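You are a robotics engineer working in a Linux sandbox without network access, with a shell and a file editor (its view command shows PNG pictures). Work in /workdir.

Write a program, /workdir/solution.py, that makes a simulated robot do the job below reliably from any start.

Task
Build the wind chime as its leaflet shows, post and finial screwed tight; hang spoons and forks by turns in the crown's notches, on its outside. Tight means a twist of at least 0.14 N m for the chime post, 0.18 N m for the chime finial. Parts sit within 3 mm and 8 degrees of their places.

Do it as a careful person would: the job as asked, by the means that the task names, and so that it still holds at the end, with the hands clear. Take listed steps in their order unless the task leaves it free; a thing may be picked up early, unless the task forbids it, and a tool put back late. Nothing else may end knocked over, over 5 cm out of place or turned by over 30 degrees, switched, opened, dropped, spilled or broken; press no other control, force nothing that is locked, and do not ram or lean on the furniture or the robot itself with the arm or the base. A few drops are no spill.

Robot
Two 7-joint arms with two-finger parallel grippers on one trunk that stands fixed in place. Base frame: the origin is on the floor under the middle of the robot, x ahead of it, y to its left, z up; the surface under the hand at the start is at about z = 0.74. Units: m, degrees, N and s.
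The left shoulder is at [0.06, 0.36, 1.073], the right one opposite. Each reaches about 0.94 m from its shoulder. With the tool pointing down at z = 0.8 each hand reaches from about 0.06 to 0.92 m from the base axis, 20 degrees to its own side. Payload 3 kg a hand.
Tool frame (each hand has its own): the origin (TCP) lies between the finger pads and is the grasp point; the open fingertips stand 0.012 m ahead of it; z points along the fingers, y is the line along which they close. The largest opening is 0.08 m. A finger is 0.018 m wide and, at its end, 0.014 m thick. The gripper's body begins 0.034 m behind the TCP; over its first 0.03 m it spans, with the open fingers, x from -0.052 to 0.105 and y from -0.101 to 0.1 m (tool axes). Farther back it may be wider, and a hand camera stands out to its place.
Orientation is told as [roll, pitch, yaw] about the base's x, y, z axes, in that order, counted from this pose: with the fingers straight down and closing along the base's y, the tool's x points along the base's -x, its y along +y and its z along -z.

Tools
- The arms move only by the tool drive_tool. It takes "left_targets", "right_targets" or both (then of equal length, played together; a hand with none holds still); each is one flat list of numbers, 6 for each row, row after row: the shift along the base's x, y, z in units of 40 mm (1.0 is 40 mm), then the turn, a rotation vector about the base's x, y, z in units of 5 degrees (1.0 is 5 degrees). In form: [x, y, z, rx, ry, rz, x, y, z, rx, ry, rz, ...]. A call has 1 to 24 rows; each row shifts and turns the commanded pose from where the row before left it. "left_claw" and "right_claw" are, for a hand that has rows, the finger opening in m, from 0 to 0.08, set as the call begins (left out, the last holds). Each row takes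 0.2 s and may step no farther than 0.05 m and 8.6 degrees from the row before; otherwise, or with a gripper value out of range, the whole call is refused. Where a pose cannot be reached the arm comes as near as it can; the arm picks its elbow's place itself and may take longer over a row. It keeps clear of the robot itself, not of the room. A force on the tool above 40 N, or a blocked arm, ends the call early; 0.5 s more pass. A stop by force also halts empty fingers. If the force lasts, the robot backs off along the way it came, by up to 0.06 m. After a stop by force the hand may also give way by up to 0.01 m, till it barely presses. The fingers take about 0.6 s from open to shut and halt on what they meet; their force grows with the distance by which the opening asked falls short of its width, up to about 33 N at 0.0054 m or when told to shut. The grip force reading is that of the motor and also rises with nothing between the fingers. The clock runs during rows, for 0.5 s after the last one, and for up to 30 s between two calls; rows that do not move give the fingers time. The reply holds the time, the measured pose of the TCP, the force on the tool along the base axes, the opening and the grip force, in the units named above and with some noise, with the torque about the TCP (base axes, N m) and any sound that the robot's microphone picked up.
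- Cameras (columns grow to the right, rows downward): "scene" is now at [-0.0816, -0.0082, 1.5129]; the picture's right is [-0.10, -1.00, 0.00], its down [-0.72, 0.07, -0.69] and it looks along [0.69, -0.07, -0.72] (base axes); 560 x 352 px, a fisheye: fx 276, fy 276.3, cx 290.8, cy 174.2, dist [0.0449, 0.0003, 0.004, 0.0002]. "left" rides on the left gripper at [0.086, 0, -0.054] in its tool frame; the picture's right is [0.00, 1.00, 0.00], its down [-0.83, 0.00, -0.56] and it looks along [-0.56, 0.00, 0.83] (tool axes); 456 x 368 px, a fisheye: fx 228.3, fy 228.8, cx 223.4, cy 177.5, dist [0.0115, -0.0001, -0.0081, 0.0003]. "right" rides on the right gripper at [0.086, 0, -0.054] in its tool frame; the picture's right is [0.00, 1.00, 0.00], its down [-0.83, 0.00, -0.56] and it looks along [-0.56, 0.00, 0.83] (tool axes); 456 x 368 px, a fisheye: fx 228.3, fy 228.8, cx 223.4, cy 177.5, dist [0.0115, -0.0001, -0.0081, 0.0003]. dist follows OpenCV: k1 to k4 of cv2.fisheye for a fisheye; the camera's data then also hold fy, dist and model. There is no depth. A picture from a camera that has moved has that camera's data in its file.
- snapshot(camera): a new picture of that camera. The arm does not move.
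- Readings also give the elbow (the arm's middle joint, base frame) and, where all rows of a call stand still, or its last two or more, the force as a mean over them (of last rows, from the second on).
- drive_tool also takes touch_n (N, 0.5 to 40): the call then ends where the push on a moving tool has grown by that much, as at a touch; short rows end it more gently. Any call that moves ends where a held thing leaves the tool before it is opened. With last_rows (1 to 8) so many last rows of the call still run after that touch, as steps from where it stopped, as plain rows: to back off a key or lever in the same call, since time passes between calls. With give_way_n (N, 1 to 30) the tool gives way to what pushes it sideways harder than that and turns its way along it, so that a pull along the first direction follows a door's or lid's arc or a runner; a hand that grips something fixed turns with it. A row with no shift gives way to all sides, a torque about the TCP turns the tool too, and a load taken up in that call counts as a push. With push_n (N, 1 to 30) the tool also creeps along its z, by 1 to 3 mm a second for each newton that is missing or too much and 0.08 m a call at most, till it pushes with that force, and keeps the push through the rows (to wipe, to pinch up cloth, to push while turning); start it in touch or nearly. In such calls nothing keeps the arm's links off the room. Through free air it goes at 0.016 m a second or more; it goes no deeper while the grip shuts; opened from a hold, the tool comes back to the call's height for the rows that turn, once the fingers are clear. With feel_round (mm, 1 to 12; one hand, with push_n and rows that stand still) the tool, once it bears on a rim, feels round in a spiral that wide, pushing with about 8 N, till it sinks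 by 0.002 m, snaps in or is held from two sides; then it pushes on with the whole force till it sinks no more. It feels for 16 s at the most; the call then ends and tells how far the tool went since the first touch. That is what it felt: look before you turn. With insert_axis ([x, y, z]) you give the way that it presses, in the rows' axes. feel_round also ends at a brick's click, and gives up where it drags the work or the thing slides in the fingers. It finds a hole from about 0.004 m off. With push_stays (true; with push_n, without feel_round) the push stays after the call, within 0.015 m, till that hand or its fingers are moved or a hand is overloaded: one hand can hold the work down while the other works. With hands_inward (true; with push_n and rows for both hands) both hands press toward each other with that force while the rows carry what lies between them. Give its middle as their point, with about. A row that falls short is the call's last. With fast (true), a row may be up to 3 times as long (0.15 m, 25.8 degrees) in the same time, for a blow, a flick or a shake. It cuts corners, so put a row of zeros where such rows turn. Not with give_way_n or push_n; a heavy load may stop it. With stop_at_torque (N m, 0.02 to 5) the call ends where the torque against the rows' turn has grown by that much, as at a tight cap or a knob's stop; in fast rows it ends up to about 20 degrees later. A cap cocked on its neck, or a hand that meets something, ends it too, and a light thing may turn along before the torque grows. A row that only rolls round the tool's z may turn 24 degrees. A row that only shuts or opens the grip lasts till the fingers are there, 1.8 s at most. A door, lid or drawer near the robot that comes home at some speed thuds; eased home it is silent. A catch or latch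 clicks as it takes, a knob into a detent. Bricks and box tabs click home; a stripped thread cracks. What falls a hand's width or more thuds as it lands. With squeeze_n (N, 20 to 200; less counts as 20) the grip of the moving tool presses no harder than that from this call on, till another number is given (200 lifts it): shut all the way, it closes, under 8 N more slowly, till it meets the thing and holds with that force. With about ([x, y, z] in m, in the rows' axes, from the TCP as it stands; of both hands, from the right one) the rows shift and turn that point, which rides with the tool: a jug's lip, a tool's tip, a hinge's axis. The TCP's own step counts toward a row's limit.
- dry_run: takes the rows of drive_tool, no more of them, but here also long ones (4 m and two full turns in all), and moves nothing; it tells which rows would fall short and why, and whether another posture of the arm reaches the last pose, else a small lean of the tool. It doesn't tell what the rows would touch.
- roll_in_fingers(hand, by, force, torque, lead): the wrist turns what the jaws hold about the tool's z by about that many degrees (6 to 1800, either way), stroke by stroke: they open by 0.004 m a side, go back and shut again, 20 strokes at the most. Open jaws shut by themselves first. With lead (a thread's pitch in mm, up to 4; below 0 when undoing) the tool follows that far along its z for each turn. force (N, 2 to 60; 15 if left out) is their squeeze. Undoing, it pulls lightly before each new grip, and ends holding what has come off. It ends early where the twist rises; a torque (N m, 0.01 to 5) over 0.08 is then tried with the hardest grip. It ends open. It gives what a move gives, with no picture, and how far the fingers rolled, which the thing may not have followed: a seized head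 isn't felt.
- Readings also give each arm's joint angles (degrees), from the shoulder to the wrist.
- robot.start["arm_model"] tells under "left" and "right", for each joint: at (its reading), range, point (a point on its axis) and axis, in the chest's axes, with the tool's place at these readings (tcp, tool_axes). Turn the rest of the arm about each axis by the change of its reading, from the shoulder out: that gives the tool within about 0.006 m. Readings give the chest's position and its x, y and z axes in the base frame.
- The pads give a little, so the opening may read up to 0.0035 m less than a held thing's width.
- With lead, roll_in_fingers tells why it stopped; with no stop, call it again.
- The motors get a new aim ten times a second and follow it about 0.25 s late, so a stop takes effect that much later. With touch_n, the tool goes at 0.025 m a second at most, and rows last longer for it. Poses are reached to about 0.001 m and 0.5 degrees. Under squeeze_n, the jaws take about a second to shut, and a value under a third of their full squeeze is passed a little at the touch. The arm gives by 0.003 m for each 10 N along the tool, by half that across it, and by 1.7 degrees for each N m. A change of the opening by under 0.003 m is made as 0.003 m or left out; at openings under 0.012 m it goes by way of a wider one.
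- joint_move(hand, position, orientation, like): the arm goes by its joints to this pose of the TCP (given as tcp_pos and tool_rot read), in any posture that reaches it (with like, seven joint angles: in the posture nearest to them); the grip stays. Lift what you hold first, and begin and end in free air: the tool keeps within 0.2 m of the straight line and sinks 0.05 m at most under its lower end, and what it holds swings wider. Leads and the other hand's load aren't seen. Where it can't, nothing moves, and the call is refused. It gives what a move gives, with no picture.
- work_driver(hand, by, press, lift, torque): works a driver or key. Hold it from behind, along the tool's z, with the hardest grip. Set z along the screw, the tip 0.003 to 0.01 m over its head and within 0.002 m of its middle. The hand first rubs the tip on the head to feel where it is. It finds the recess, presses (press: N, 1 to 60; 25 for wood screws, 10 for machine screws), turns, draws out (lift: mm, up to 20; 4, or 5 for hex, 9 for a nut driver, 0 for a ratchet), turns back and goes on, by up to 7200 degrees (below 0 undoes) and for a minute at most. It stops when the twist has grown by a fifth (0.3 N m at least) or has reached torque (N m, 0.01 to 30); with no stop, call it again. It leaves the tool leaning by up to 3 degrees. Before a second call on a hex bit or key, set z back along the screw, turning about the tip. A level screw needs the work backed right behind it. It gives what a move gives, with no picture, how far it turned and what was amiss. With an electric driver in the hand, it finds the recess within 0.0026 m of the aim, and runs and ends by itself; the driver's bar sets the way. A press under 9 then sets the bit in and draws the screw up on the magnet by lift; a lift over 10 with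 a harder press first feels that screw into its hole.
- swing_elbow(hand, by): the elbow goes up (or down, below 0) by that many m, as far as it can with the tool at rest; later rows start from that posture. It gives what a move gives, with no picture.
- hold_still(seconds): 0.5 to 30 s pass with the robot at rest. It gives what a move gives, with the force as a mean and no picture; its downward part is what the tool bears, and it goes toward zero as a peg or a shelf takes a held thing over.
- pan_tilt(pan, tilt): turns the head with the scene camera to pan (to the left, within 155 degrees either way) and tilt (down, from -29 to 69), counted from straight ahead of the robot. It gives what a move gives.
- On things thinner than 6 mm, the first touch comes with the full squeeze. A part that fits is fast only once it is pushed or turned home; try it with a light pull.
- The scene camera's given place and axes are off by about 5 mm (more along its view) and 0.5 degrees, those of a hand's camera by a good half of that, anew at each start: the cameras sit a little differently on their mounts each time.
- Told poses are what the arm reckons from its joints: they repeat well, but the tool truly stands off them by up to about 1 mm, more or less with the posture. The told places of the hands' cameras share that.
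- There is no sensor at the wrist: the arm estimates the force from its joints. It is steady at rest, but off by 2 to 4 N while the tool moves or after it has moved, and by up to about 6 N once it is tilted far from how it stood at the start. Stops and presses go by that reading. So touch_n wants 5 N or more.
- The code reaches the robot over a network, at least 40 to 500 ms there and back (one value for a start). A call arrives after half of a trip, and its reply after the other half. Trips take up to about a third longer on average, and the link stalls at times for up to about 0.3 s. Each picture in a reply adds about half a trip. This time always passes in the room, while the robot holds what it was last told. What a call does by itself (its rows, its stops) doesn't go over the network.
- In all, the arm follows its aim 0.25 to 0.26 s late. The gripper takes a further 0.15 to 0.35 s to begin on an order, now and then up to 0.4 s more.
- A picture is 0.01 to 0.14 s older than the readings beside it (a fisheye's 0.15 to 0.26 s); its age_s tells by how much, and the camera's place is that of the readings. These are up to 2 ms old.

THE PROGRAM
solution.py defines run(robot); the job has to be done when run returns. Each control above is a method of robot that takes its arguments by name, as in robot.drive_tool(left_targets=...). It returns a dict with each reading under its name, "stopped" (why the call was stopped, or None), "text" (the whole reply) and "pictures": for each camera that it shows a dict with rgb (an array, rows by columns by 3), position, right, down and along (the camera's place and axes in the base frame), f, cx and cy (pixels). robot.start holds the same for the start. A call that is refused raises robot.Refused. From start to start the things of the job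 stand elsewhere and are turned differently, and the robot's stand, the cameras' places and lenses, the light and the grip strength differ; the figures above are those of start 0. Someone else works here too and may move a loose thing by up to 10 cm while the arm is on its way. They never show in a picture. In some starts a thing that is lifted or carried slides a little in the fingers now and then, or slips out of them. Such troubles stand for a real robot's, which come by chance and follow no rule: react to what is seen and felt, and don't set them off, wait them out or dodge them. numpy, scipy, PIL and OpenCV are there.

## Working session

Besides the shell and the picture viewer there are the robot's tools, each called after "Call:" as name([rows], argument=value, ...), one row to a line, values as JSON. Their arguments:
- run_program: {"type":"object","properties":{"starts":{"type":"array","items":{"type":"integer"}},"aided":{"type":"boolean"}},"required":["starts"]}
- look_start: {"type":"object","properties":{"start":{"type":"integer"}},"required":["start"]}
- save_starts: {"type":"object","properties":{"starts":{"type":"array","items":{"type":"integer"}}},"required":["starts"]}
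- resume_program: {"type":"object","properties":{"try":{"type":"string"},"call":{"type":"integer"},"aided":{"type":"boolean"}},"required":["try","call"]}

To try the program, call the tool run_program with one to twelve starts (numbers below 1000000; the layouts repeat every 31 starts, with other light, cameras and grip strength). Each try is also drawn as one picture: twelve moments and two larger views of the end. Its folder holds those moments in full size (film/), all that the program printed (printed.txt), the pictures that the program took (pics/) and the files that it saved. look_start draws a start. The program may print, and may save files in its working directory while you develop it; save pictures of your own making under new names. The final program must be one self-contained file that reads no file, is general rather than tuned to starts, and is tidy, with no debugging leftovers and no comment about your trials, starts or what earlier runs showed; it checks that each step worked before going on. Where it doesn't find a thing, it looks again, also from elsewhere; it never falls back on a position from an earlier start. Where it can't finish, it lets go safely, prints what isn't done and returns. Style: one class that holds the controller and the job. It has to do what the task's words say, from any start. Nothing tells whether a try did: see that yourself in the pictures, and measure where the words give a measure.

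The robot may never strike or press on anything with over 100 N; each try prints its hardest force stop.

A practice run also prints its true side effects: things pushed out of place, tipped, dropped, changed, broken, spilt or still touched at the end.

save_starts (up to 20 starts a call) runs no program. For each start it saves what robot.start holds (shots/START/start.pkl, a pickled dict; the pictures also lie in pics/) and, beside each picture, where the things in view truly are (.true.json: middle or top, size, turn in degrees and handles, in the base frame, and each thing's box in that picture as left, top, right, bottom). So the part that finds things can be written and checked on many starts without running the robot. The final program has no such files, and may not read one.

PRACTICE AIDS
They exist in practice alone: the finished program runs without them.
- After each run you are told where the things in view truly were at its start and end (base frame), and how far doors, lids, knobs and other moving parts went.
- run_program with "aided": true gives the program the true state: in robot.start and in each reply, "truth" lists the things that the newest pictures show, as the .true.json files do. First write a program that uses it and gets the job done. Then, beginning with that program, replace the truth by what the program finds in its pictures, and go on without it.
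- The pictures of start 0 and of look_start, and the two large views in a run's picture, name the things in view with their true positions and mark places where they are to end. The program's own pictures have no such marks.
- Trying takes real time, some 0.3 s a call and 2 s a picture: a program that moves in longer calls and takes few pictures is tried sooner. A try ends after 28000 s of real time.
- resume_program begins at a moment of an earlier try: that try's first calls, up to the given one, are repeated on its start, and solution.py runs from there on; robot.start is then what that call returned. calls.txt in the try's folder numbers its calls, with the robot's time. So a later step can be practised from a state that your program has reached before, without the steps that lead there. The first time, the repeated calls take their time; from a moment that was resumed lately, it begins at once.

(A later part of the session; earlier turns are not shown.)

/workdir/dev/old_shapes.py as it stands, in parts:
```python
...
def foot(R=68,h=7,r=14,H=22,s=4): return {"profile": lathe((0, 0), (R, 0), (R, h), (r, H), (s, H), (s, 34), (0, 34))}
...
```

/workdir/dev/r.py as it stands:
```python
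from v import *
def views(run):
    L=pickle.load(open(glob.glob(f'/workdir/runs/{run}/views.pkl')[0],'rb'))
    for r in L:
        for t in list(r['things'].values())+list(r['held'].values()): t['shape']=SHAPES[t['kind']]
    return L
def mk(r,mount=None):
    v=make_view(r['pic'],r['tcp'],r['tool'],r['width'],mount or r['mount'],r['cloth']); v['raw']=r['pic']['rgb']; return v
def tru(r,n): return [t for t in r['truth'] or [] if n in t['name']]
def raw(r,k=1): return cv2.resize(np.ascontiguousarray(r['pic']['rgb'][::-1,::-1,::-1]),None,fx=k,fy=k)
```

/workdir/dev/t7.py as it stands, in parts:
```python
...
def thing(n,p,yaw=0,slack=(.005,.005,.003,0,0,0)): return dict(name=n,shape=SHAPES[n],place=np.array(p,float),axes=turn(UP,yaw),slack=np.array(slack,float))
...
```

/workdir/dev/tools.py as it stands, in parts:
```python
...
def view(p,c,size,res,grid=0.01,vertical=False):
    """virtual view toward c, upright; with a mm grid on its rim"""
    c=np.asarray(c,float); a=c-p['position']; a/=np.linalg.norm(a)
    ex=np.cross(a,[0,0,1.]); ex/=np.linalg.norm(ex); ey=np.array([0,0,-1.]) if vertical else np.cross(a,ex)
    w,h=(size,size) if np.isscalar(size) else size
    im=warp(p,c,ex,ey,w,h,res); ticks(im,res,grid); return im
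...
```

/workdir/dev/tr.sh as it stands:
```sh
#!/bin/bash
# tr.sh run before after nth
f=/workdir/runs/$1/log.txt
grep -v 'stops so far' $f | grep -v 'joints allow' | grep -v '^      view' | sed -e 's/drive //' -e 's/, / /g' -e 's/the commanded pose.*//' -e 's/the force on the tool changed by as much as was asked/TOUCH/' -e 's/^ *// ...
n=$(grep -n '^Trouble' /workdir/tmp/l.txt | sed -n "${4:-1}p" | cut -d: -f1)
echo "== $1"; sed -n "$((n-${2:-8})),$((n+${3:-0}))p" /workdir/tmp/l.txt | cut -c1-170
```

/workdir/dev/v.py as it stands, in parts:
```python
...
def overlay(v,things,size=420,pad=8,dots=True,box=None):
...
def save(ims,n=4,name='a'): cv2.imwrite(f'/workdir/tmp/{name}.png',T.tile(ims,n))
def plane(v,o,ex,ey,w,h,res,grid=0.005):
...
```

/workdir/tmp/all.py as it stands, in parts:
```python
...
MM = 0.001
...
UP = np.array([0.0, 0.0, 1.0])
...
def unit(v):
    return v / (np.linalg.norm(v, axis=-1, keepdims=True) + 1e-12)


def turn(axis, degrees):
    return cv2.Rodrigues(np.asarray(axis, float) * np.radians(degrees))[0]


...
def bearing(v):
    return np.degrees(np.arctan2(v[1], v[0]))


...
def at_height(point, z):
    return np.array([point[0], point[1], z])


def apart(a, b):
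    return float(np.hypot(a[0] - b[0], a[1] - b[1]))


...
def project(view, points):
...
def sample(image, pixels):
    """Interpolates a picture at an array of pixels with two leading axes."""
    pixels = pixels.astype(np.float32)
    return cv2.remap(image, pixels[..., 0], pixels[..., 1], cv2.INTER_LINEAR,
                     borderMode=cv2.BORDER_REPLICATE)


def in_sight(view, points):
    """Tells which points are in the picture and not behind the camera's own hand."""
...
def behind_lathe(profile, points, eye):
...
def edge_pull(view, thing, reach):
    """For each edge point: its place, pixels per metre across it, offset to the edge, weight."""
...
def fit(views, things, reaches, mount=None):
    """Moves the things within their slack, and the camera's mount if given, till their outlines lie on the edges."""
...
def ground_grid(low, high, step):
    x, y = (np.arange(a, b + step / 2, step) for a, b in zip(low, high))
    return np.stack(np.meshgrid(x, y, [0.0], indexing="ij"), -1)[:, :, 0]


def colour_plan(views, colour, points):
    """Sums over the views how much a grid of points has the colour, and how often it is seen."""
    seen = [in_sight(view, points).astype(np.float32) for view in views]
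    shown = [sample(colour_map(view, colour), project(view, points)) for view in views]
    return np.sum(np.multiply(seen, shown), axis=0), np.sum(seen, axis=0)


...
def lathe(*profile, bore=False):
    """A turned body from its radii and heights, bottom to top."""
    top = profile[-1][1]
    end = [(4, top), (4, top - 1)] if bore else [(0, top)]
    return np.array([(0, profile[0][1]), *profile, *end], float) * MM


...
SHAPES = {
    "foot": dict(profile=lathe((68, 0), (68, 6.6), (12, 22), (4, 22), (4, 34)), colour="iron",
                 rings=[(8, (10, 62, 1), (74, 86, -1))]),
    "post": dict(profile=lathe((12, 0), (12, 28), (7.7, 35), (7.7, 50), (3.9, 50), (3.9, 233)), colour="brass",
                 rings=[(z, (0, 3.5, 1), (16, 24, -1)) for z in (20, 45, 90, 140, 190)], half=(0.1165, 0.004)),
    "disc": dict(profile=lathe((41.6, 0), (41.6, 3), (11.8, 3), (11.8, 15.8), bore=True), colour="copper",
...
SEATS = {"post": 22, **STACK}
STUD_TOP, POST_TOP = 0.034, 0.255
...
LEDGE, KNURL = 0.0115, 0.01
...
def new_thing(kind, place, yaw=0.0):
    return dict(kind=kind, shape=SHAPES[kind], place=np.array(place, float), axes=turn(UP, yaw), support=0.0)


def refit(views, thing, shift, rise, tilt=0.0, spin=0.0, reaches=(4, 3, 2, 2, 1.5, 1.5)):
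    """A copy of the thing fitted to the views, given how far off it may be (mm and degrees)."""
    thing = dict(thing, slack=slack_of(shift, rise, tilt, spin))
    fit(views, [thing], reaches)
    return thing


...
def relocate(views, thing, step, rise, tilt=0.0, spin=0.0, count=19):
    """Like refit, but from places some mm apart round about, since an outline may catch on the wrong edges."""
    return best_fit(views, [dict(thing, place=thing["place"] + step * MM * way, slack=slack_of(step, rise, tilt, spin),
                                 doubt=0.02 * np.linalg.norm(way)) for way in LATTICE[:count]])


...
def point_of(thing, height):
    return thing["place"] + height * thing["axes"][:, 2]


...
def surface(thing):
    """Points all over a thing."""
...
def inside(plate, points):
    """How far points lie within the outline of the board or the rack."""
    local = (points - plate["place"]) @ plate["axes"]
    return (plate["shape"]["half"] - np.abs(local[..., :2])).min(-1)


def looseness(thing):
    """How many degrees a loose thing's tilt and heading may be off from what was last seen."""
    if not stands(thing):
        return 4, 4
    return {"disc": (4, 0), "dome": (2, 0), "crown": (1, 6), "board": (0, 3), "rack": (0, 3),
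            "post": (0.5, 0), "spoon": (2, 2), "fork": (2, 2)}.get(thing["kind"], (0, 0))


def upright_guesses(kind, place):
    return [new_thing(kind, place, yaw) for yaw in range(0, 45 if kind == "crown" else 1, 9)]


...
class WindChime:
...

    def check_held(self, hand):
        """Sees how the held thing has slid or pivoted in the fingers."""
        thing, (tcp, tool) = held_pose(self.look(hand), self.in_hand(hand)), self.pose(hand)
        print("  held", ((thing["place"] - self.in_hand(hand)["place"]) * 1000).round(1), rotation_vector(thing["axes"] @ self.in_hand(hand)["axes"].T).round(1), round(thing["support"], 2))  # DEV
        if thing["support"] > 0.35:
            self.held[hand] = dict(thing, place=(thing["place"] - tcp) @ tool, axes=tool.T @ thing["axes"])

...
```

View /workdir/tmp/a.png

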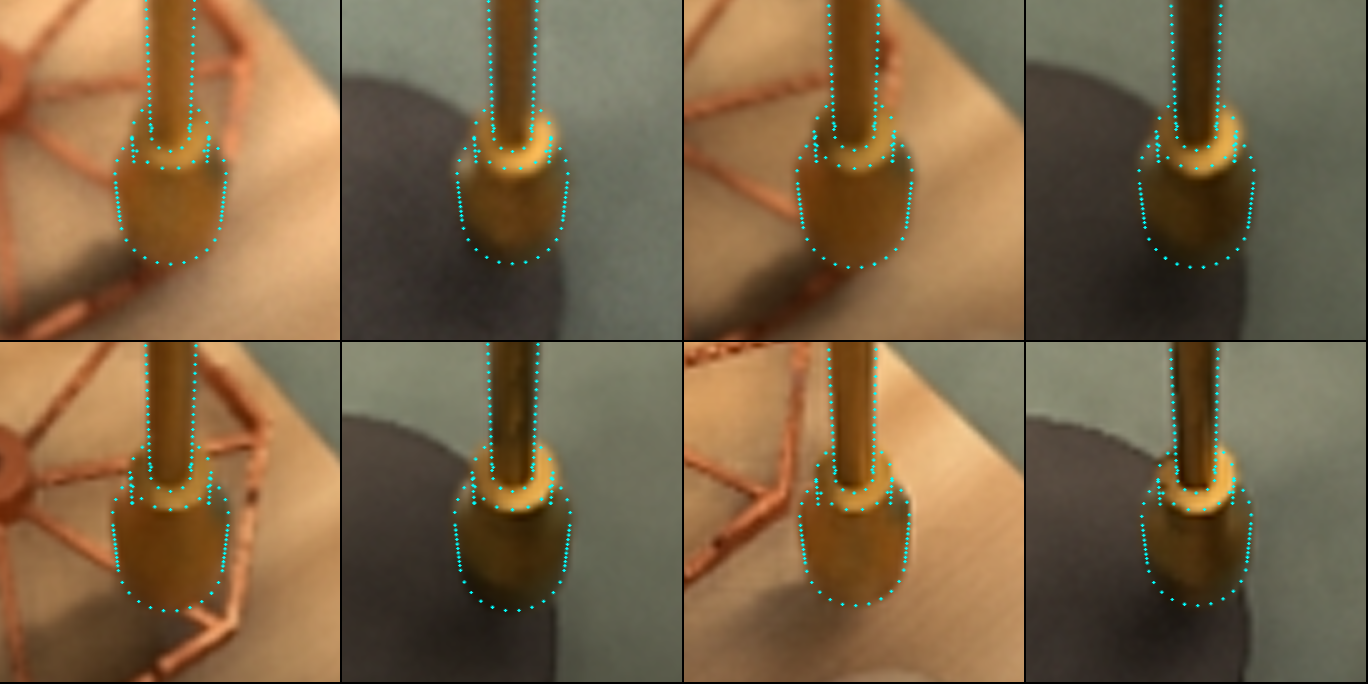

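```bash
cd /workdir/dev && cat > t48.py <<'E'
from r import *
ims=[]
for run in ('031_start0','031_start27','031_start21'):
    L=views(run)
    idx=[i for i,r in enumerate(L) if 'tighten_post' in r['stage']][:1]
    for i in idx:
        r=L[i]; v=mk(r); foot=relocate([v],r['things']['foot'],2,0.1)
        f=refit([v],new_thing('post',point_of(foot,0.022)),1,0.3); print(f['place']-foot['place'])
        d=unit(at_height(f['place']-v['eye'],0)); ex=np.cross(d,UP)
        ims.append(plane(v,point_of(f,0.035),ex,-UP,0.045,0.085,0.0001))
        print(v['eye']-f['place'])
save(ims,3)
E
python t48.py | head -12
```

```text
[-0.0001 -0.      0.022 ]
[-0.0691 -0.0481  0.1443]
[-0.0004 -0.0002  0.022 ]
[-0.0621 -0.0525  0.1473]
[-0.0001  0.0001  0.0221]
[-0.0688 -0.0603  0.1526]
```

View /workdir/tmp/a.png

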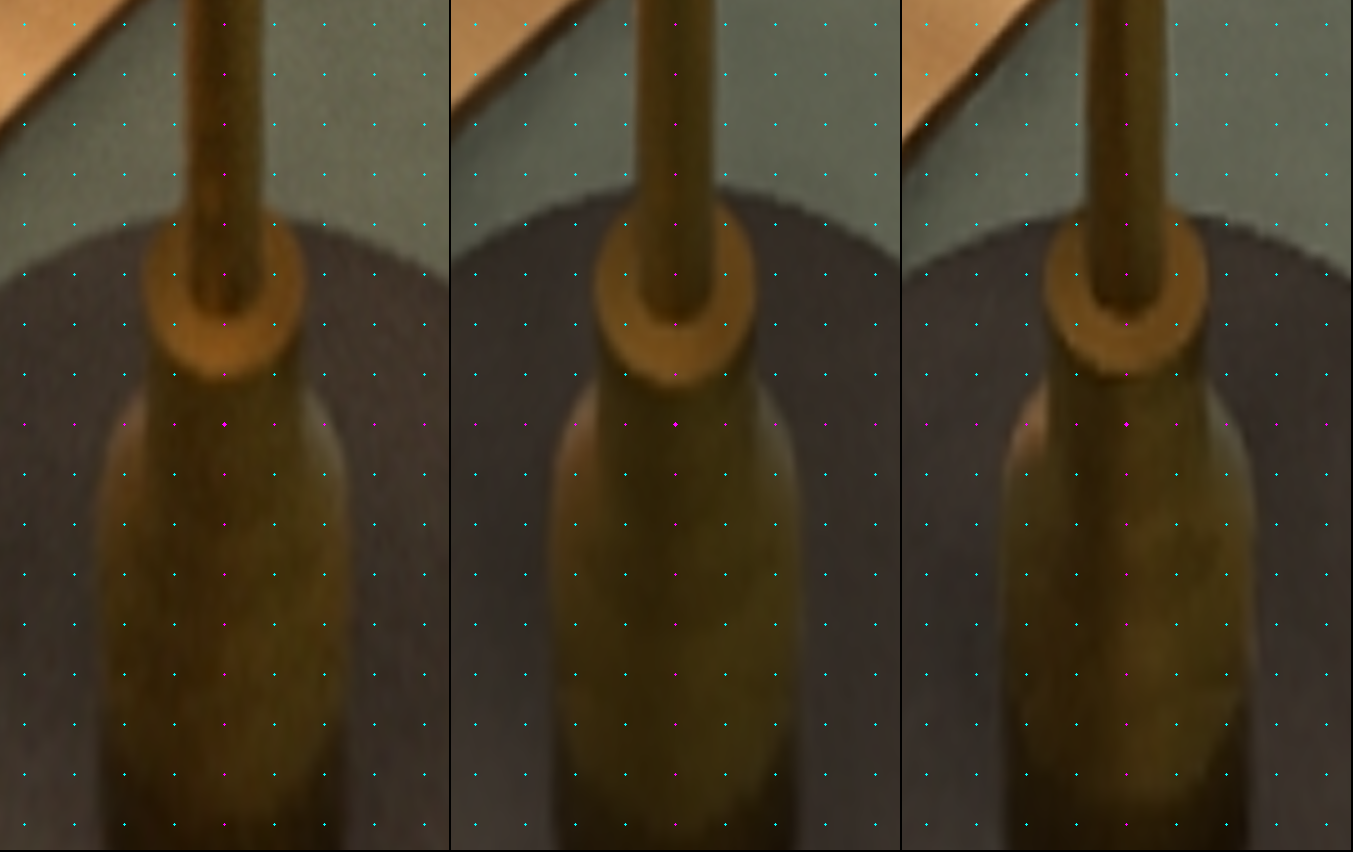

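```bash
cd /workdir/dev && cat > t49.py <<'E'
from r import *
A=[];B=[]
for run in sorted(glob.glob('/workdir/runs/03[01]_start*')):
    run=run.split('/')[-1]; L=views(run)
    idx=[i for i,r in enumerate(L) if 'thread post' in r['stage'] and 'check_held' in r['stage']][:2]
    if len(idx)<2: continue
    P=[]
    for i in idx:
        r=L[i]; h=L[idx[1]]['held']['left']; P.append((mk(r),dict(h,place=r['tcp']+r['tool']@h['place'],axes=r['tool']@h['axes'])))
    A.append((run,P))
    for r in [r for r in L if 'tighten_post' in r['stage']][:1]:
        v=mk(r); B.append((v,new_thing('post',point_of(relocate([v],r['things']['foot'],2,0.1),0.022))))
def shape(p): return dict(SHAPES['post'],profile=lathe((p[0],0),(p[0],p[1]),(p[3],p[2]),(p[3],p[4]),(p[5],p[4]),(p[5],233)))
def quick(v,t):
    tcp,closing=v['tcp'],v['tool'][:,1]; ahead=np.cross(closing,UP)
    shifts=[np.r_[MM*w,0,0,0] for w in (0.7*UP,0.2*closing,0.2*ahead)]
    turns=[np.radians(np.r_[np.cross(a,t['place']-tcp),a]) for a in (2*closing,0.6*ahead,0*UP)]
    t=dict(t,slack=np.transpose(shifts+turns)); fit([v],[t],(2,2,1.5,1.5)); return t
def sc(p,show=False):
    s=shape(p); tot=0; D=[]
    for run,P in A:
        F=[quick(v,dict(t,shape=s)) for v,t in P]
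        for (v,_),f in zip(P,F):
            pts,_,_,m=edge_pull(v,f,1.0); low=(pts-f['place'])@f['axes'][:,2]<0.056; tot+=m[low].mean()
        D.append(np.r_[[((f['place']-t['place'])@turn(UP,bearing(v['tool'][:,1])-90))*1000 for (v,t),f in zip(P,F)]].ravel())
    b=0
    for v,t in B:
        f=refit([v],dict(t,shape=s),1,0.1,reaches=(2,1.5,1.5)); pts,_,_,m=edge_pull(v,f,1.0); b+=m[(pts-f['place'])[:,2]<0.056].mean()
    if show: print(np.mean(D,0).round(2),np.std(D,0).round(2),np.std(np.array(D)[:,:3]-np.array(D)[:,3:],0).round(2))
    return tot/len(A)/2+b/len(B)
p=np.array([12,28,35,7.7,50,3.9]); best=sc(p,True); print(best)
for it in range(3):
    for k,st in enumerate((0.25,1.5,1.5,0.2,0.5,0.1)):
        for sg in (1,-1):
            while True:
                q=p.copy(); q[k]+=sg*st; s=sc(q)
                if s>best+1e-4: best,p=s,q
                else: break
print(p,best); sc(p,True); print(sc([12.5,26,32,8,50,4],True))
E
time python t49.py
```

```text
[-0.01  0.   -0.02  0.21  0.16 -0.03] [0.09 0.02 0.06 0.3  0.1  0.09] [0.29 0.11 0.11]
1.0525252322636505
[12.25 29.5  36.5   7.9  49.5   3.7 ] 1.1377914851631568
[ 0.25  0.   -0.04  0.47  0.17 -0.03] [0.11 0.03 0.1  0.25 0.1  0.15] [0.27 0.11 0.15]
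[ 0.55  0.   -0.04  0.77  0.17 -0.04] [0.1  0.05 0.06 0.26 0.1  0.1 ] [0.23 0.13 0.12]
1.0536198368074923
real	0m21.456s
user	0m20.771s
sys	0m0.832s
```

```bash
cd /workdir && dev/tr.sh 031_start27 9 1 1 | cut -c1-200; grep Trouble runs/031_start27/log.txt; dev/tr.sh 031_start28 9 40 3 | grep -v "^\." | cut -c1-150; grep -h "  hung" runs/031_start*/log.txt | tr -d '[]' | awk '{printf "%.1f %.1f %.1f %s | ", $2,$3,$4,$8} NR%5==0{print ""}'
```

```text
== 031_start27
.444 l t791 [0.566 0.1579 0.8294] [-0.3 0.0 -21.6] F [0.1 1.6 1.6] Tz -0.22 w 0.0797 0.2 q 5 24 16 128 -12 30 9
close bead 2 [0.5656 0.1596 0.7416] [0. 0. 1.] 0.59
.446 l t792 [0.5654 0.1596 0.7984] [0.1 0.2 -22.1] F [-0.2 1.5 0.7] Tz -0.13 w 0.0396 0.0 q 6 28 14 127 -15 26 10
close bead 2 [0.5655 0.1589 0.7416] [0. 0. 1.] 0.48
.448 l t795 [0.5655 0.1585 0.7683] [0.1 0.2 -21.6] F [-0.1 3.1 1.3] Tz -0.07 w 0.0396 0.1 q 8 32 12 126 -16 23 12
close bead 2 [0.5653 0.1587 0.742 ] [0. 0. 1.] 0.52
.450 l t796 [0.5651 0.159 0.769] [-0.3 -0.1 -21.6] F [0.1 2.6 1.0] Tz -0.18 w 0.0396 0.1 q 8 32 12 126 -16 23 11
.451 l t797 [0.5657 0.1589 0.7723] [-0.3 -0.1 -21.6] F [-1.2 0.5 2.8] Tz -0.14 w 0.0 28.8 q 7 32 13 126 -16 23 11
>> 451 stopped in row 1 (left hand): the force on the tool passed its limit at 41 N (the readings are from after the stop); 
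Trouble: the left hand met something
#451 recover
Trouble: the left hand met something
== 031_start28
hook [ 1.2809 -0.0482 -0.0208]
#1129 release right
#1131 seen_hanging spoon 4 .
hung [-3.4018  0.1243  4.2672] [ 0.002  -0.0028  1.    ] 0.69
Trouble: the spoon 4 is not down in its notch
#1132 recover
#1132 back_off left
#1132 back_off right
#1132 park left
#1132 park right
#1136 find_lost
#1136 hang spoon 4
#1136 unhook spoon 4
#1136 grasp right spoon 4 .
#1136 close_in right spoon 4 .
#1136 study spoon 4
#1136 search right spoon 4
Trouble: the spoon 4 is lost
#1136 recover
#1136 back_off left
#1136 back_off right
#1136 park left
#1136 park right
#1136 find_lost
#1136 hang spoon 4
#1136 unhook spoon 4
#1136 grasp right spoon 4 .
#1136 close_in right spoon 4 .
#1136 study spoon 4
#1136 search right spoon 4
Trouble: the spoon 4 is lost
#1136 recover
#1136 back_off left
#1136 back_off right
#1136 park left
#1136 park right
#1136 find_lost
#1136 hang spoon 4
#1136 unhook spoon 4
#1136 grasp right spoon 4 .
#1136 close_in right spoon 4 .
-1.0 -0.0 0.0 0.61 | -0.5 -0.5 -0.3 0.66 | -1.2 -0.1 1.0 0.71 | -2.2 0.2 1.4 0.7 | -1.3 -0.9 0.0 0.57 | 
-0.6 -0.4 -1.0 0.61 | -0.4 0.5 -0.3 0.68 | -0.5 0.0 0.2 0.62 | -1.2 0.4 1.4 0.65 | 0.1 0.9 -0.2 0.61 | 
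-0.2 -0.1 0.5 0.72 | -1.0 0.9 1.3 0.69 | -1.1 0.4 1.2 0.67 | -0.3 0.2 -0.5 0.65 | 0.5 0.4 -0.1 0.6 | 
-1.1 -0.3 1.1 0.67 | 0.5 -0.5 -0.5 0.62 | -2.0 0.3 0.5 0.7 | -1.3 0.0 1.2 0.71 | -1.5 0.2 1.7 0.72 | 
0.5 0.3 -0.1 0.56 | 0.4 -0.4 -0.3 0.59 | 0.1 -0.6 0.3 0.64 | 0.0 -0.3 0.5 0.62 | -1.2 0.4 -0.2 0.66 | 
-1.0 -0.1 0.7 0.7 | -1.2 0.4 0.7 0.72 | -1.7 0.2 1.3 0.75 | 0.5 -0.6 -0.0 0.6 | 0.8 -0.3 -0.3 0.6 | 
-0.3 0.4 -0.2 0.69 | -0.7 -0.5 0.2 0.64 | -0.5 -0.2 0.5 0.58 | -2.0 0.1 1.3 0.67 | -2.1 0.0 1.4 0.69 | 
-3.4 0.1 4.3 0.69 | 
```

```bash
cd /workdir && dev/tr.sh 031_start27 16 30 1 | grep -v "^\." | cut -c1-120 | head -30; cd dev; cat > t48.py <<'E'
from r import *
ims=[]
L=views('031_start27')
idx=[i for i,r in enumerate(L) if 'close_in left bead 2' in r['stage']][:3]
r=L[idx[0]]; print(tru(r,'bead'),r['things']['bead 2']['place'],r['things']['board']['place'],bearing(r['things']['board']['axes'][:,0]), inside(r['things']['board'],r['things']['bead 2']['place']))
for i in idx:
    r=L[i]; ims.append(overlay(mk(r),[L[i+1]['things']['bead 2'],r['things']['board']],size=400,box=(r['things']['bead 2']['place'],110)))
save(ims,4)
E
python t48.py | head -12
```

```text
== 031_start27
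#442 take_part bead 2 0.255
#442 make_room bead 2 . [0.6295 -0.0314 0.7401]
#442 study bead 2
#442 grasp left bead 2 .
#442 close_in left bead 2 .
#442 study bead 2
close bead 2 [0.5656 0.1596 0.7416] [0. 0. 1.] 0.59
close bead 2 [0.5655 0.1589 0.7416] [0. 0. 1.] 0.48
close bead 2 [0.5653 0.1587 0.742 ] [0. 0. 1.] 0.52
>> 451 stopped in row 1 (left hand): the force on the tool passed its limit at 41 N (the readings are from after the sto
Trouble: the left hand met something
#451 recover
#451 back_off left
#451 back_off right
#451 park left
#454 park right
#454 find_lost
#454 stack_part bead 2
#454 thread bead 2 0.255 0.059
#454 take_part bead 2 0.255
#454 make_room bead 2 . [0.6295 -0.0314 0.7401]
#454 study bead 2
#454 grasp left bead 2 .
#454 close_in left bead 2 .
#454 study bead 2
close bead 2 [0.5634 0.1597 0.7463] [0. 0. 1.] 0.56
close bead 2 [0.5643 0.1594 0.7441] [0. 0. 1.] 0.46
close bead 2 [0.5657 0.1588 0.7418] [0. 0. 1.] 0.56
#464 carry_near left (-34.49,-0.3)
[{'name': 'chime bead', 'centre': [0.629, -0.031, 0.908], 'size': [0.024, 0.024, 0.02], 'yaw': 162.0, 'tilt': 0, 'foot_top_z': [0.898, 0.918]}, {'name': 'chime bead', 'centre': [0.566, 0.158, 0.75], 'size': [0.024, 0.024, 0.02], 'yaw': -105.0, 'tilt': 0, 'foot_top_z': [0.74, 0.76]}] [0.5658 0.1577 0.7408] [0.6363 0.1806 0.7402] -0.05022768362128071 0.07950832324369378
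```

View /workdir/tmp/a.png

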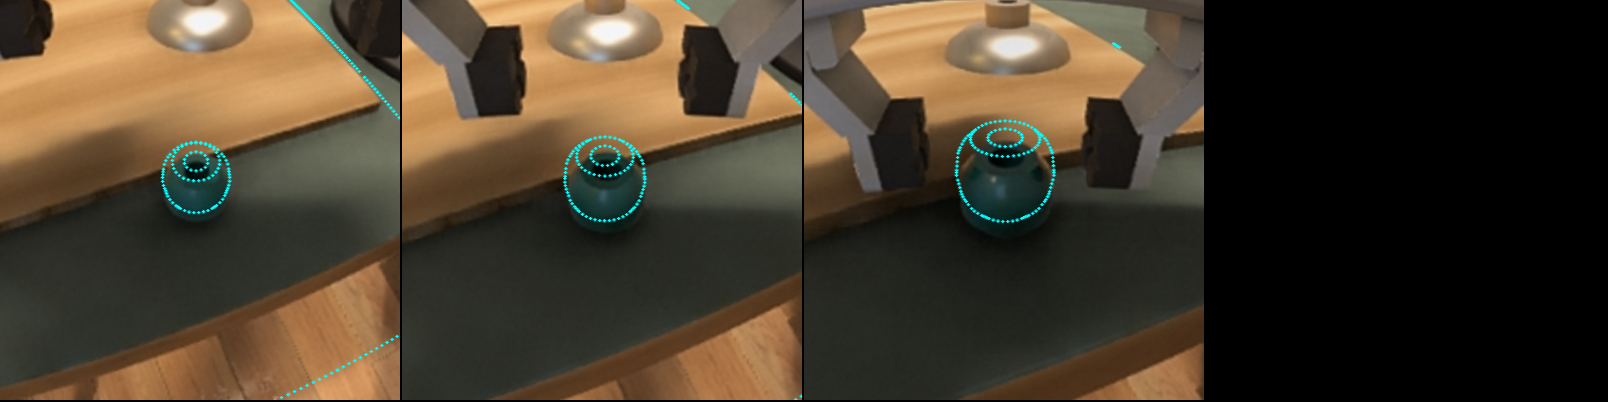

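```bash
cd /workdir && grep "cand board" runs/031_start27/log.txt; cat dev/t44.py | head -40; cd dev; cat > t48.py <<'E'
from r import *
ims=[]
for run in sorted(glob.glob('/workdir/runs/031_start*')):
    L=views(run.split('/')[-1]); vs=[mk(r,L[10]['mount'] if L[10]['hand']=='left' else None) for r in L if r['stage']=='/survey' and r['hand']=='left']
    b=L[10]['things']['board']
    g=ground_grid((0.4,-0.1),(1.0,0.55),0.002)+0.748*UP
    tot=0;n=0
    for v in vs:
        s=in_sight(v,g)[...,None]; tot=tot+s*sample(v['rgb'],project(v,g)); n=n+s
    im=np.ascontiguousarray((tot/np.maximum(n,1)).astype(np.uint8)[...,::-1])
    c=np.array([b['place']+b['axes']@(x*.15,y*.125,0) for x,y in((1,1),(1,-1),(-1,-1),(-1,1))])
    cv2.polylines(im,[np.round((c[:,[1,0]]-(-0.1,0.4))/0.002).astype(np.int32)],True,(255,255,0))
    im=np.ascontiguousarray(im[::-1,::-1]); cv2.putText(im,run[-2:],(5,20),0,.6,(0,0,255)); ims.append(im)
save(ims,4)
E
python t48.py | head -12
```

```text
   cand board [0.73 0.18 0.74] 0.68 0.73 [0. 0. 1.]
   cand board [0.63  0.176 0.74 ] 0.31 0.45 [0. 0. 1.]
   cand board [0.83 0.18 0.74] 0.3 0.43 [0. 0. 1.]
   cand board [0.73 0.26 0.74] 0.23 0.34 [0. 0. 1.]
   cand board [0.63 0.18 0.74] 0.34 0.43 [0. 0. 1.]
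   cand board [0.73 0.26 0.74] 0.25 0.35 [0. 0. 1.]
from r import *
import io,contextlib,time
def blank():
    c=WindChime.__new__(WindChime); c.things={}; c.built=[]; c.racked=set(SLOTS); c.doubtful=set(); return c
if __name__=='__main__':
  for s in sys.argv[1:]:
    L=views(s); c=blank(); t0=time.time(); out=[]
    S=[r for r in L if 'survey' in r['stage']]; TR={}
    for r in S:
        for t in r['truth'] or []: TR[t['name'],tuple(np.round(t['centre'],2))]=t
    for hand,(names,marks,extra) in LOOKOUT.items():
        R=[r for r in S if r['hand']==hand]; m=[r for r in L if r['hand']==hand][len(R)]['mount'] if len([r for r in L if r['hand']==hand])>len(R) else R[-1]['mount']
        V0=[mk(r) for r in R[:3]]; V=[mk(r,m) for r in R[:5]]
        for n in names:
            with contextlib.redirect_stdout(io.StringIO()): ok=c.identify(V0 if n in marks else V,n,*HOMES.get(n,WORK_AREA))
            if not ok: out.append(n+' NONE'); continue
            t=c.things[n]; T_=[apart(x['centre'],t['place']) for x in TR.values() if {'rack':'stand'}.get(n,n.split()[0]) in x['name']]
            out.append('%s %.0f/%.2f'%(n[:2],min(T_,default=-0.001)*1000,t['support']))
    print(s[-7:],*out,'%.0fs'%(time.time()-t0),sep=' | ')
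```

View /workdir/tmp/a.png

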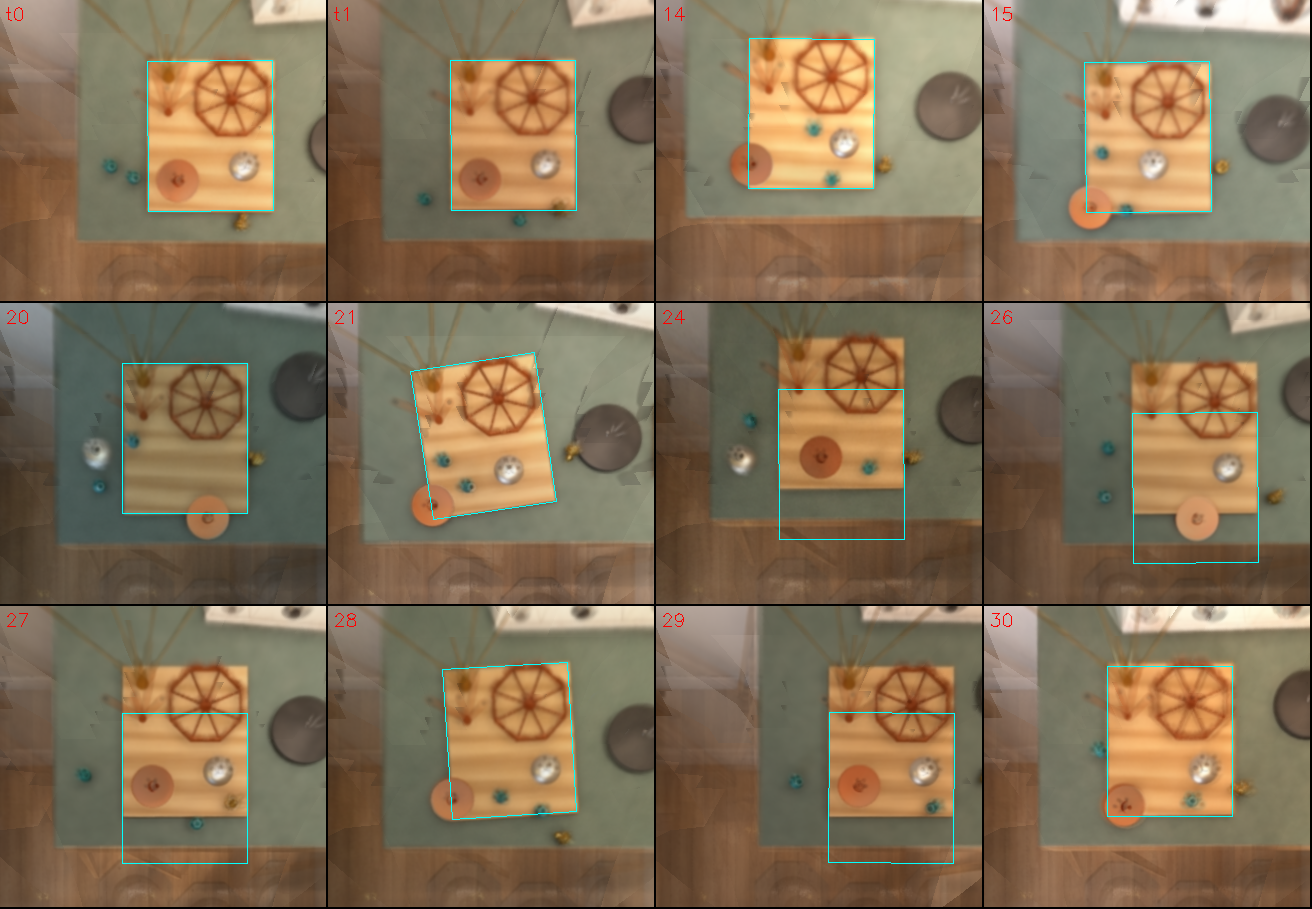

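```bash
cd /workdir && for f in runs/027_start*/log.txt runs/03[01]_start*/log.txt; do awk -v n=${f:5:11} '/drive|joint|roll_/{p=l; l=$0} /#[0-9]+ [a-z_]+/{if($2!~/study|release/)st=$2} /Trouble: .*slipped/{split(l,a,"[][]"); split(p,b,"[][]"); print n,$3,$4,st,"|",b[2],"->",a[2]}' $f; done | tr -s ' ' | tr -d ','; ls runs | tr '\n' ' ' | cut -c1-1500 | tail -c 600
```

```text
027_start11 finial slipped put_down | 0.5969 -0.0863 0.7841 -> 0.5972 -0.0853 0.9013
027_start11 fork 4 find_on_post | 0.4795 -0.4203 1.0001 -> 0.4796 -0.4206 1.1039
027_start12 finial slipped put_down | 0.6078 0.1265 0.7918 -> 0.6071 0.1263 0.8456
027_start12 finial slipped put_down | 0.5414 0.087 0.7837 -> 0.5411 0.0868 0.8235
027_start2/ finial slipped put_down | 0.6706 0.1274 0.8067 -> 0.6578 0.236 0.8069
027_start2/ bead 2 sight_tip | 0.7681 0.3144 1.0321 -> 0.7076 0.1379 1.0323
027_start3/ fork 3 close_in | 0.6695 -0.5059 1.0226 -> 0.6333 -0.4191 1.0221
027_start7/ fork 4 close_in | 0.7461 -0.4198 1.0378 -> 0.7432 -0.3819 1.0375
027_start8/ finial slipped sight_tip | 0.6956 0.2708 0.7947 -> 0.6954 0.2708 0.9985
030_start18 tube slipped close_in | 0.7754 0.3644 0.8164 -> 0.7744 0.3642 0.8465
030_start23 finial slipped put_down | 0.7499 0.2323 0.8067 -> 0.7808 0.2836 0.8056
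030_start23 bead 1 sight_tip | 0.6722 0.0517 0.7915 -> 0.6722 0.0521 0.8538
030_start24 disc slipped sight_tip | 0.6788 0.1416 0.8086 -> 0.6787 0.1412 0.9475
031_start1/ dome slipped close_in | 0.6699 0.1156 0.7777 -> 0.6699 0.1157 0.8084
031_start1/ finial slipped sight_tip | 0.6503 0.1534 0.7857 -> 0.6502 0.1533 1.0321
031_start15 post slipped peck | 0.6124 0.0173 0.9953 -> 0.6118 0.0173 0.9877
031_start30 bead 1 sight_tip | 0.668 0.1498 1.0345 -> 0.666 0.1166 1.0347
9_start0 019_start3 019_start4 019_start5 019_start7 020_start3 021_start0 022_start0 023_start0 024_start5 025_start5 026_start5 027_start1 027_start10 027_start11 027_start12 027_start13 027_start2 027_start3 027_start4 027_start6 027_start7 027_start8 027_start9 028_start12 029_start7 030_start14 030_start15 030_start16 030_start17 030_start18 030_start19 030_start20 030_start21 030_start22 030_start23 030_start24 030_start25 031_start0 031_start1 031_start14 031_start15 031_start20 031_start21 031_start24 031_start26 031_start27 031_start28 031_start29 031_start30 032_start24 033_start24 
```

```bash
cd /workdir && for f in runs/03[01]_start*/log.txt; do echo -n "${f:5:11} "; tr -d '[]' < $f | awk '/  close /{k=$2; o=0; if($3~/^[1-4]$/){o=1}; z[k]=$(5+o); s[k]=$NF} /^ *mount left/{m=$3" "$5; fz=$NF} END{split("disc tube bead crown dome post",K," "); for(i=1;i<=6;i++){k=K[i]; if(k in z){d=(z[k]>0.7445?z[k]-0.748:z[k]-0.74); printf "%s %+.1f/%.2f ",substr(k,1,2),d*1000,s[k]}}; print "|",m,fz}'; done
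```

```text
030_start14 di +1.9/0.60 tu +1.4/0.65 be +1.0/0.51 po -0.9/0.62 | 85.03 -57.42 0.7405
030_start15 po -1.2/0.57 | 85.47 -60.81 0.7412
030_start16 di +2.2/0.59 tu +1.6/0.67 be +2.0/0.60 cr +0.6/0.54 do +2.1/0.62 po -1.1/0.66 | 83.96 -54.58 0.7403
030_start17 di +2.7/0.55 tu +2.3/0.66 be +0.1/0.40 cr +1.3/0.54 do +2.1/0.51 po -0.8/0.62 | 87.31 -60.64 0.7409
030_start18 di +0.9/0.66 tu +0.6/0.68 be +1.4/0.54 cr +0.0/0.58 do +1.4/0.57 po -1.1/0.68 | 81.72 -53.68 0.7398
030_start19 di +2.0/0.59 tu +2.3/0.70 be +2.8/0.56 cr -0.2/0.40 do +2.0/0.59 po -0.4/0.65 | 86.37 -55.2 0.7404
030_start20 di +1.9/0.61 tu +1.8/0.60 be +1.6/0.53 cr +0.2/0.46 do -1.0/0.25 po -1.2/0.58 | 86.33 -58.5 0.7401
030_start21 di +2.1/0.65 po -0.5/0.66 | 87.79 -62.33 0.7407
030_start22 di +1.9/0.66 tu +1.6/0.71 be -1.1/0.38 cr -0.2/0.43 do +1.9/0.59 po -0.4/0.66 | 83.44 -56.62 0.7404
030_start23 di +2.6/0.58 tu +2.0/0.60 be +2.9/0.53 cr +0.1/0.42 do +2.2/0.40 po -0.1/0.56 | 85.49 -58.53 0.7404
030_start24 di +2.2/0.29 po -0.7/0.61 | 83.79 -58.5 0.7405
030_start25 di -1.6/0.65 tu +1.2/0.63 be +2.5/0.51 cr +0.0/0.47 do +1.3/0.45 po +0.3/0.61 | 83.05 -57.44 0.7401
031_start0/ di +1.8/0.57 tu +1.6/0.66 be +3.5/0.46 cr +0.3/0.54 do +1.4/0.58 po -0.9/0.62 | 81.52 -53.36 0.7403
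031_start1/ di +2.1/0.52 tu +1.5/0.62 be +2.5/0.46 cr +0.8/0.47 do +1.7/0.51 po -2.2/0.57 | 87.63 -56.46 0.7407
031_start14 | 85.79 -57.1 0.7477
031_start15 po -0.9/0.57 | 85.84 -59.18 0.7405
031_start20 di +0.8/0.52 tu +1.7/0.65 be +2.0/0.52 cr +0.6/0.52 po -1.2/0.58 | 86.39 -58.6 0.7402
031_start21 di +1.7/0.61 tu +2.2/0.68 be +2.5/0.57 cr +0.7/0.59 do +2.0/0.59 po -0.4/0.66 | 87.96 -62.03 0.7405
031_start24 di +1.7/0.60 tu +1.9/0.67 be +1.6/0.52 cr +0.0/0.42 po -1.3/0.63 | 83.49 -58.22 0.7401
031_start26 po -2.7/0.58 | 84.04 -52.13 0.7405
031_start27 di +1.6/0.61 tu +1.3/0.67 be +1.8/0.56 cr +0.4/0.52 do +1.4/0.52 po -2.2/0.62 | 84.83 -50.66 0.7401
031_start28 di +2.6/0.55 tu +2.3/0.62 be +2.5/0.47 cr +0.6/0.43 do +2.3/0.55 po -0.7/0.60 | 83.1 -54.87 0.7411
031_start29 di +1.7/0.58 tu +1.6/0.71 be +2.1/0.52 cr +0.5/0.54 po -1.8/0.65 | 86.15 -55.44 0.7403
031_start30 di +1.5/0.58 tu +1.6/0.72 be +1.9/0.50 po -0.6/0.64 | 85.29 -53.36 0.7403
```

```bash
cd /workdir && for f in runs/03[01]_start*/log.txt; do awk '/set_on_thread finial/{f=1} f&&/  peck 0 /{n++; l=$0} f&&/  sunk/{sub(/^ *peck 0 /,"",l); sub(/\] \[[^]]*,.*/,"]",l); print n, l, $0; exit}' $f | tr -s ' ' | cut -c1-110; done; cd dev; cat > t50.py <<'E'
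from r import *
# find_on_post evidence: true seat vs absent
import pickle
def tint(view,thing):
    P=surface(thing); P=P[~behind_lathe(thing['shape']['profile'],(P-thing['place'])@thing['axes'],(view['eye']-thing['place'])@thing['axes'])]
    axis=thing['place']+((P-thing['place'])@thing['axes'][:,2])[:,None]*thing['axes'][:,2]
    P=P-0.002*unit(P-axis)
    t,s=colour_plan([view],thing['shape']['colour'],P[None]); return t.sum()/(s.sum()+1)
R={}
order=list(SEATS)
for run in sorted(glob.glob('/workdir/runs/03[01]_start*')+glob.glob('/workdir/runs/027_start*')):
    L=views(run.split('/')[-1])
    for r in L:
        st=r['stage']
        if 'find_on_post' not in st or 'search' in st.split('find_on_post')[1] or not r['truth']: continue
        name=' '.join(st.split('find_on_post ')[1].split()[1:]); v=mk(r); foot=relocate([v],r['things']['foot'],2,0.1,count=7); foot['place'][2]=r['things']['foot']['place'][2]
        if name not in SEATS: continue
        for nm in order[order.index(name):order.index(name)+2]:
            kind=nm.split()[0]
            for h in (SEATS[nm]*MM,POST_TOP-LEDGE,POST_TOP)[:1 if kind=='post' else 3]:
                f=max((refit([v],g,1,3,0.5*(kind=='post'),looseness(g)[1],(5,4,3,2,2)) for g in upright_guesses(kind,point_of(foot,h))),key=lambda t:t['support'])
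                there=any(apart(t['centre'],foot['place'])<0.01 and abs(t['foot_top_z'][0]-(0.74+h))<0.007 for t in tru(r,kind))
                if kind=='finial' and nm==name and h<0.25: continue
                R.setdefault((kind,there),[]).append((f['support'],tint(v,f),(f['place'][2]-foot['place'][2]-h)*1000))
for k in sorted(R):
    a=np.array(R[k]); print(k,len(a),'sup',np.percentile(a[:,0],[0,10,50,90,100]).round(2),'tint',np.percentile(a[:,1],[0,10,50,90,100]).round(2),'m',np.percentile(a[:,0]+.25*a[:,1],[0,100]).round(2),'dz',np.percentile(a[:,2],[0,100]).round(1))
E
time python t50.py
```

```text
1 0 0 [ 0.5 -0.2 -4.1] sunk [0. 0. 4.0976]
3 1 0 [ 1.4 0.6 -4.7] sunk [-0.1167 0.1139 4.6767]
1 0 0 [ 0.5 -0.1 -4.7] sunk [0. 0. 4.671]
1 0 0 [ 0.7 -0.1 -4. ] sunk [-0.1 0.1 4.0489]
1 0 0 [ 0.2 0.4 -4.6] sunk [-0.0027 -0.02 4.6485]
9 1 -1 [ 1.8 -0.4 -3.9] sunk [-0.1 0.2 3.8904]
1 0 0 [ 0.5 0.1 -4.6] sunk [-0.087 0.0185 4.4719]
1 [0. 0.] [ 0.6 0.1 -4.3] sunk [ 0.1 -0.1 4.4475]
7 [1. 0.] [ 1.3 0.1 -4.7] sunk [ 0.0034 -0.0203 4.7442]
1 [0. 0.] [ 0.3 -0.1 -3.9] sunk [0. 0. 3.9156]
1 [0. 0.] [ 0.5 -0.2 -4.3] sunk [-0.0872 0.1185 4.3307]
1 [0. 0.] [ 0.2 -0.2 -4.6] sunk [0. 0. 4.6432]
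('bead', False) 285 sup [0.13 0.17 0.24 0.37 0.57] tint [0.   0.   0.   0.   0.05] m [0.13 0.57] dz [-2.7  2. ]
('bead', True) 48 sup [0.24 0.42 0.56 0.64 0.67] tint [0.   0.59 0.7  0.76 0.78] m [0.24 0.84] dz [-1.4  2.2]
('crown', False) 150 sup [0.14 0.18 0.24 0.29 0.34] tint [0.   0.   0.06 0.11 0.17] m [0.15 0.37] dz [-1.4  1.5]
('crown', True) 39 sup [0.43 0.54 0.6  0.67 0.7 ] tint [0.46 0.5  0.62 0.68 0.72] m [0.56 0.86] dz [-2.5  3.2]
('disc', False) 62 sup [0.12 0.16 0.21 0.25 0.3 ] tint [0.   0.   0.01 0.03 0.05] m [0.12 0.31] dz [-1.8  2.1]
('disc', True) 28 sup [0.7  0.7  0.74 0.75 0.76] tint [0.21 0.71 0.9  0.98 0.99] m [0.78 0.99] dz [1.7 4.8]
('dome', False) 101 sup [0.14 0.19 0.25 0.32 0.36] tint [0.03 0.05 0.24 0.44 0.65] m [0.18 0.48] dz [-1.6  1. ]
('dome', True) 19 sup [0.48 0.54 0.59 0.64 0.68] tint [0.53 0.74 0.85 0.89 0.93] m [0.69 0.89] dz [0.6 4.1]
('finial', False) 57 sup [0.14 0.19 0.25 0.33 0.43] tint [0.03 0.04 0.05 0.07 0.08] m [0.15 0.45] dz [-1.   1.4]
('post', False) 2 sup [0.09 0.1  0.13 0.16 0.17] tint [0.   0.02 0.1  0.18 0.2 ] m [0.09 0.22] dz [-1.7  1.2]
('tube', False) 138 sup [0.12 0.15 0.24 0.35 0.45] tint [0.   0.   0.   0.61 0.69] m [0.12 0.58] dz [-3.1  1.9]
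('tube', True) 27 sup [0.59 0.65 0.72 0.75 0.78] tint [0.87 0.87 0.89 0.9  0.97] m [0.81 1.  ] dz [-3.2  2.1]
real	0m23.950s
user	0m22.947s
sys	0m1.104s
```

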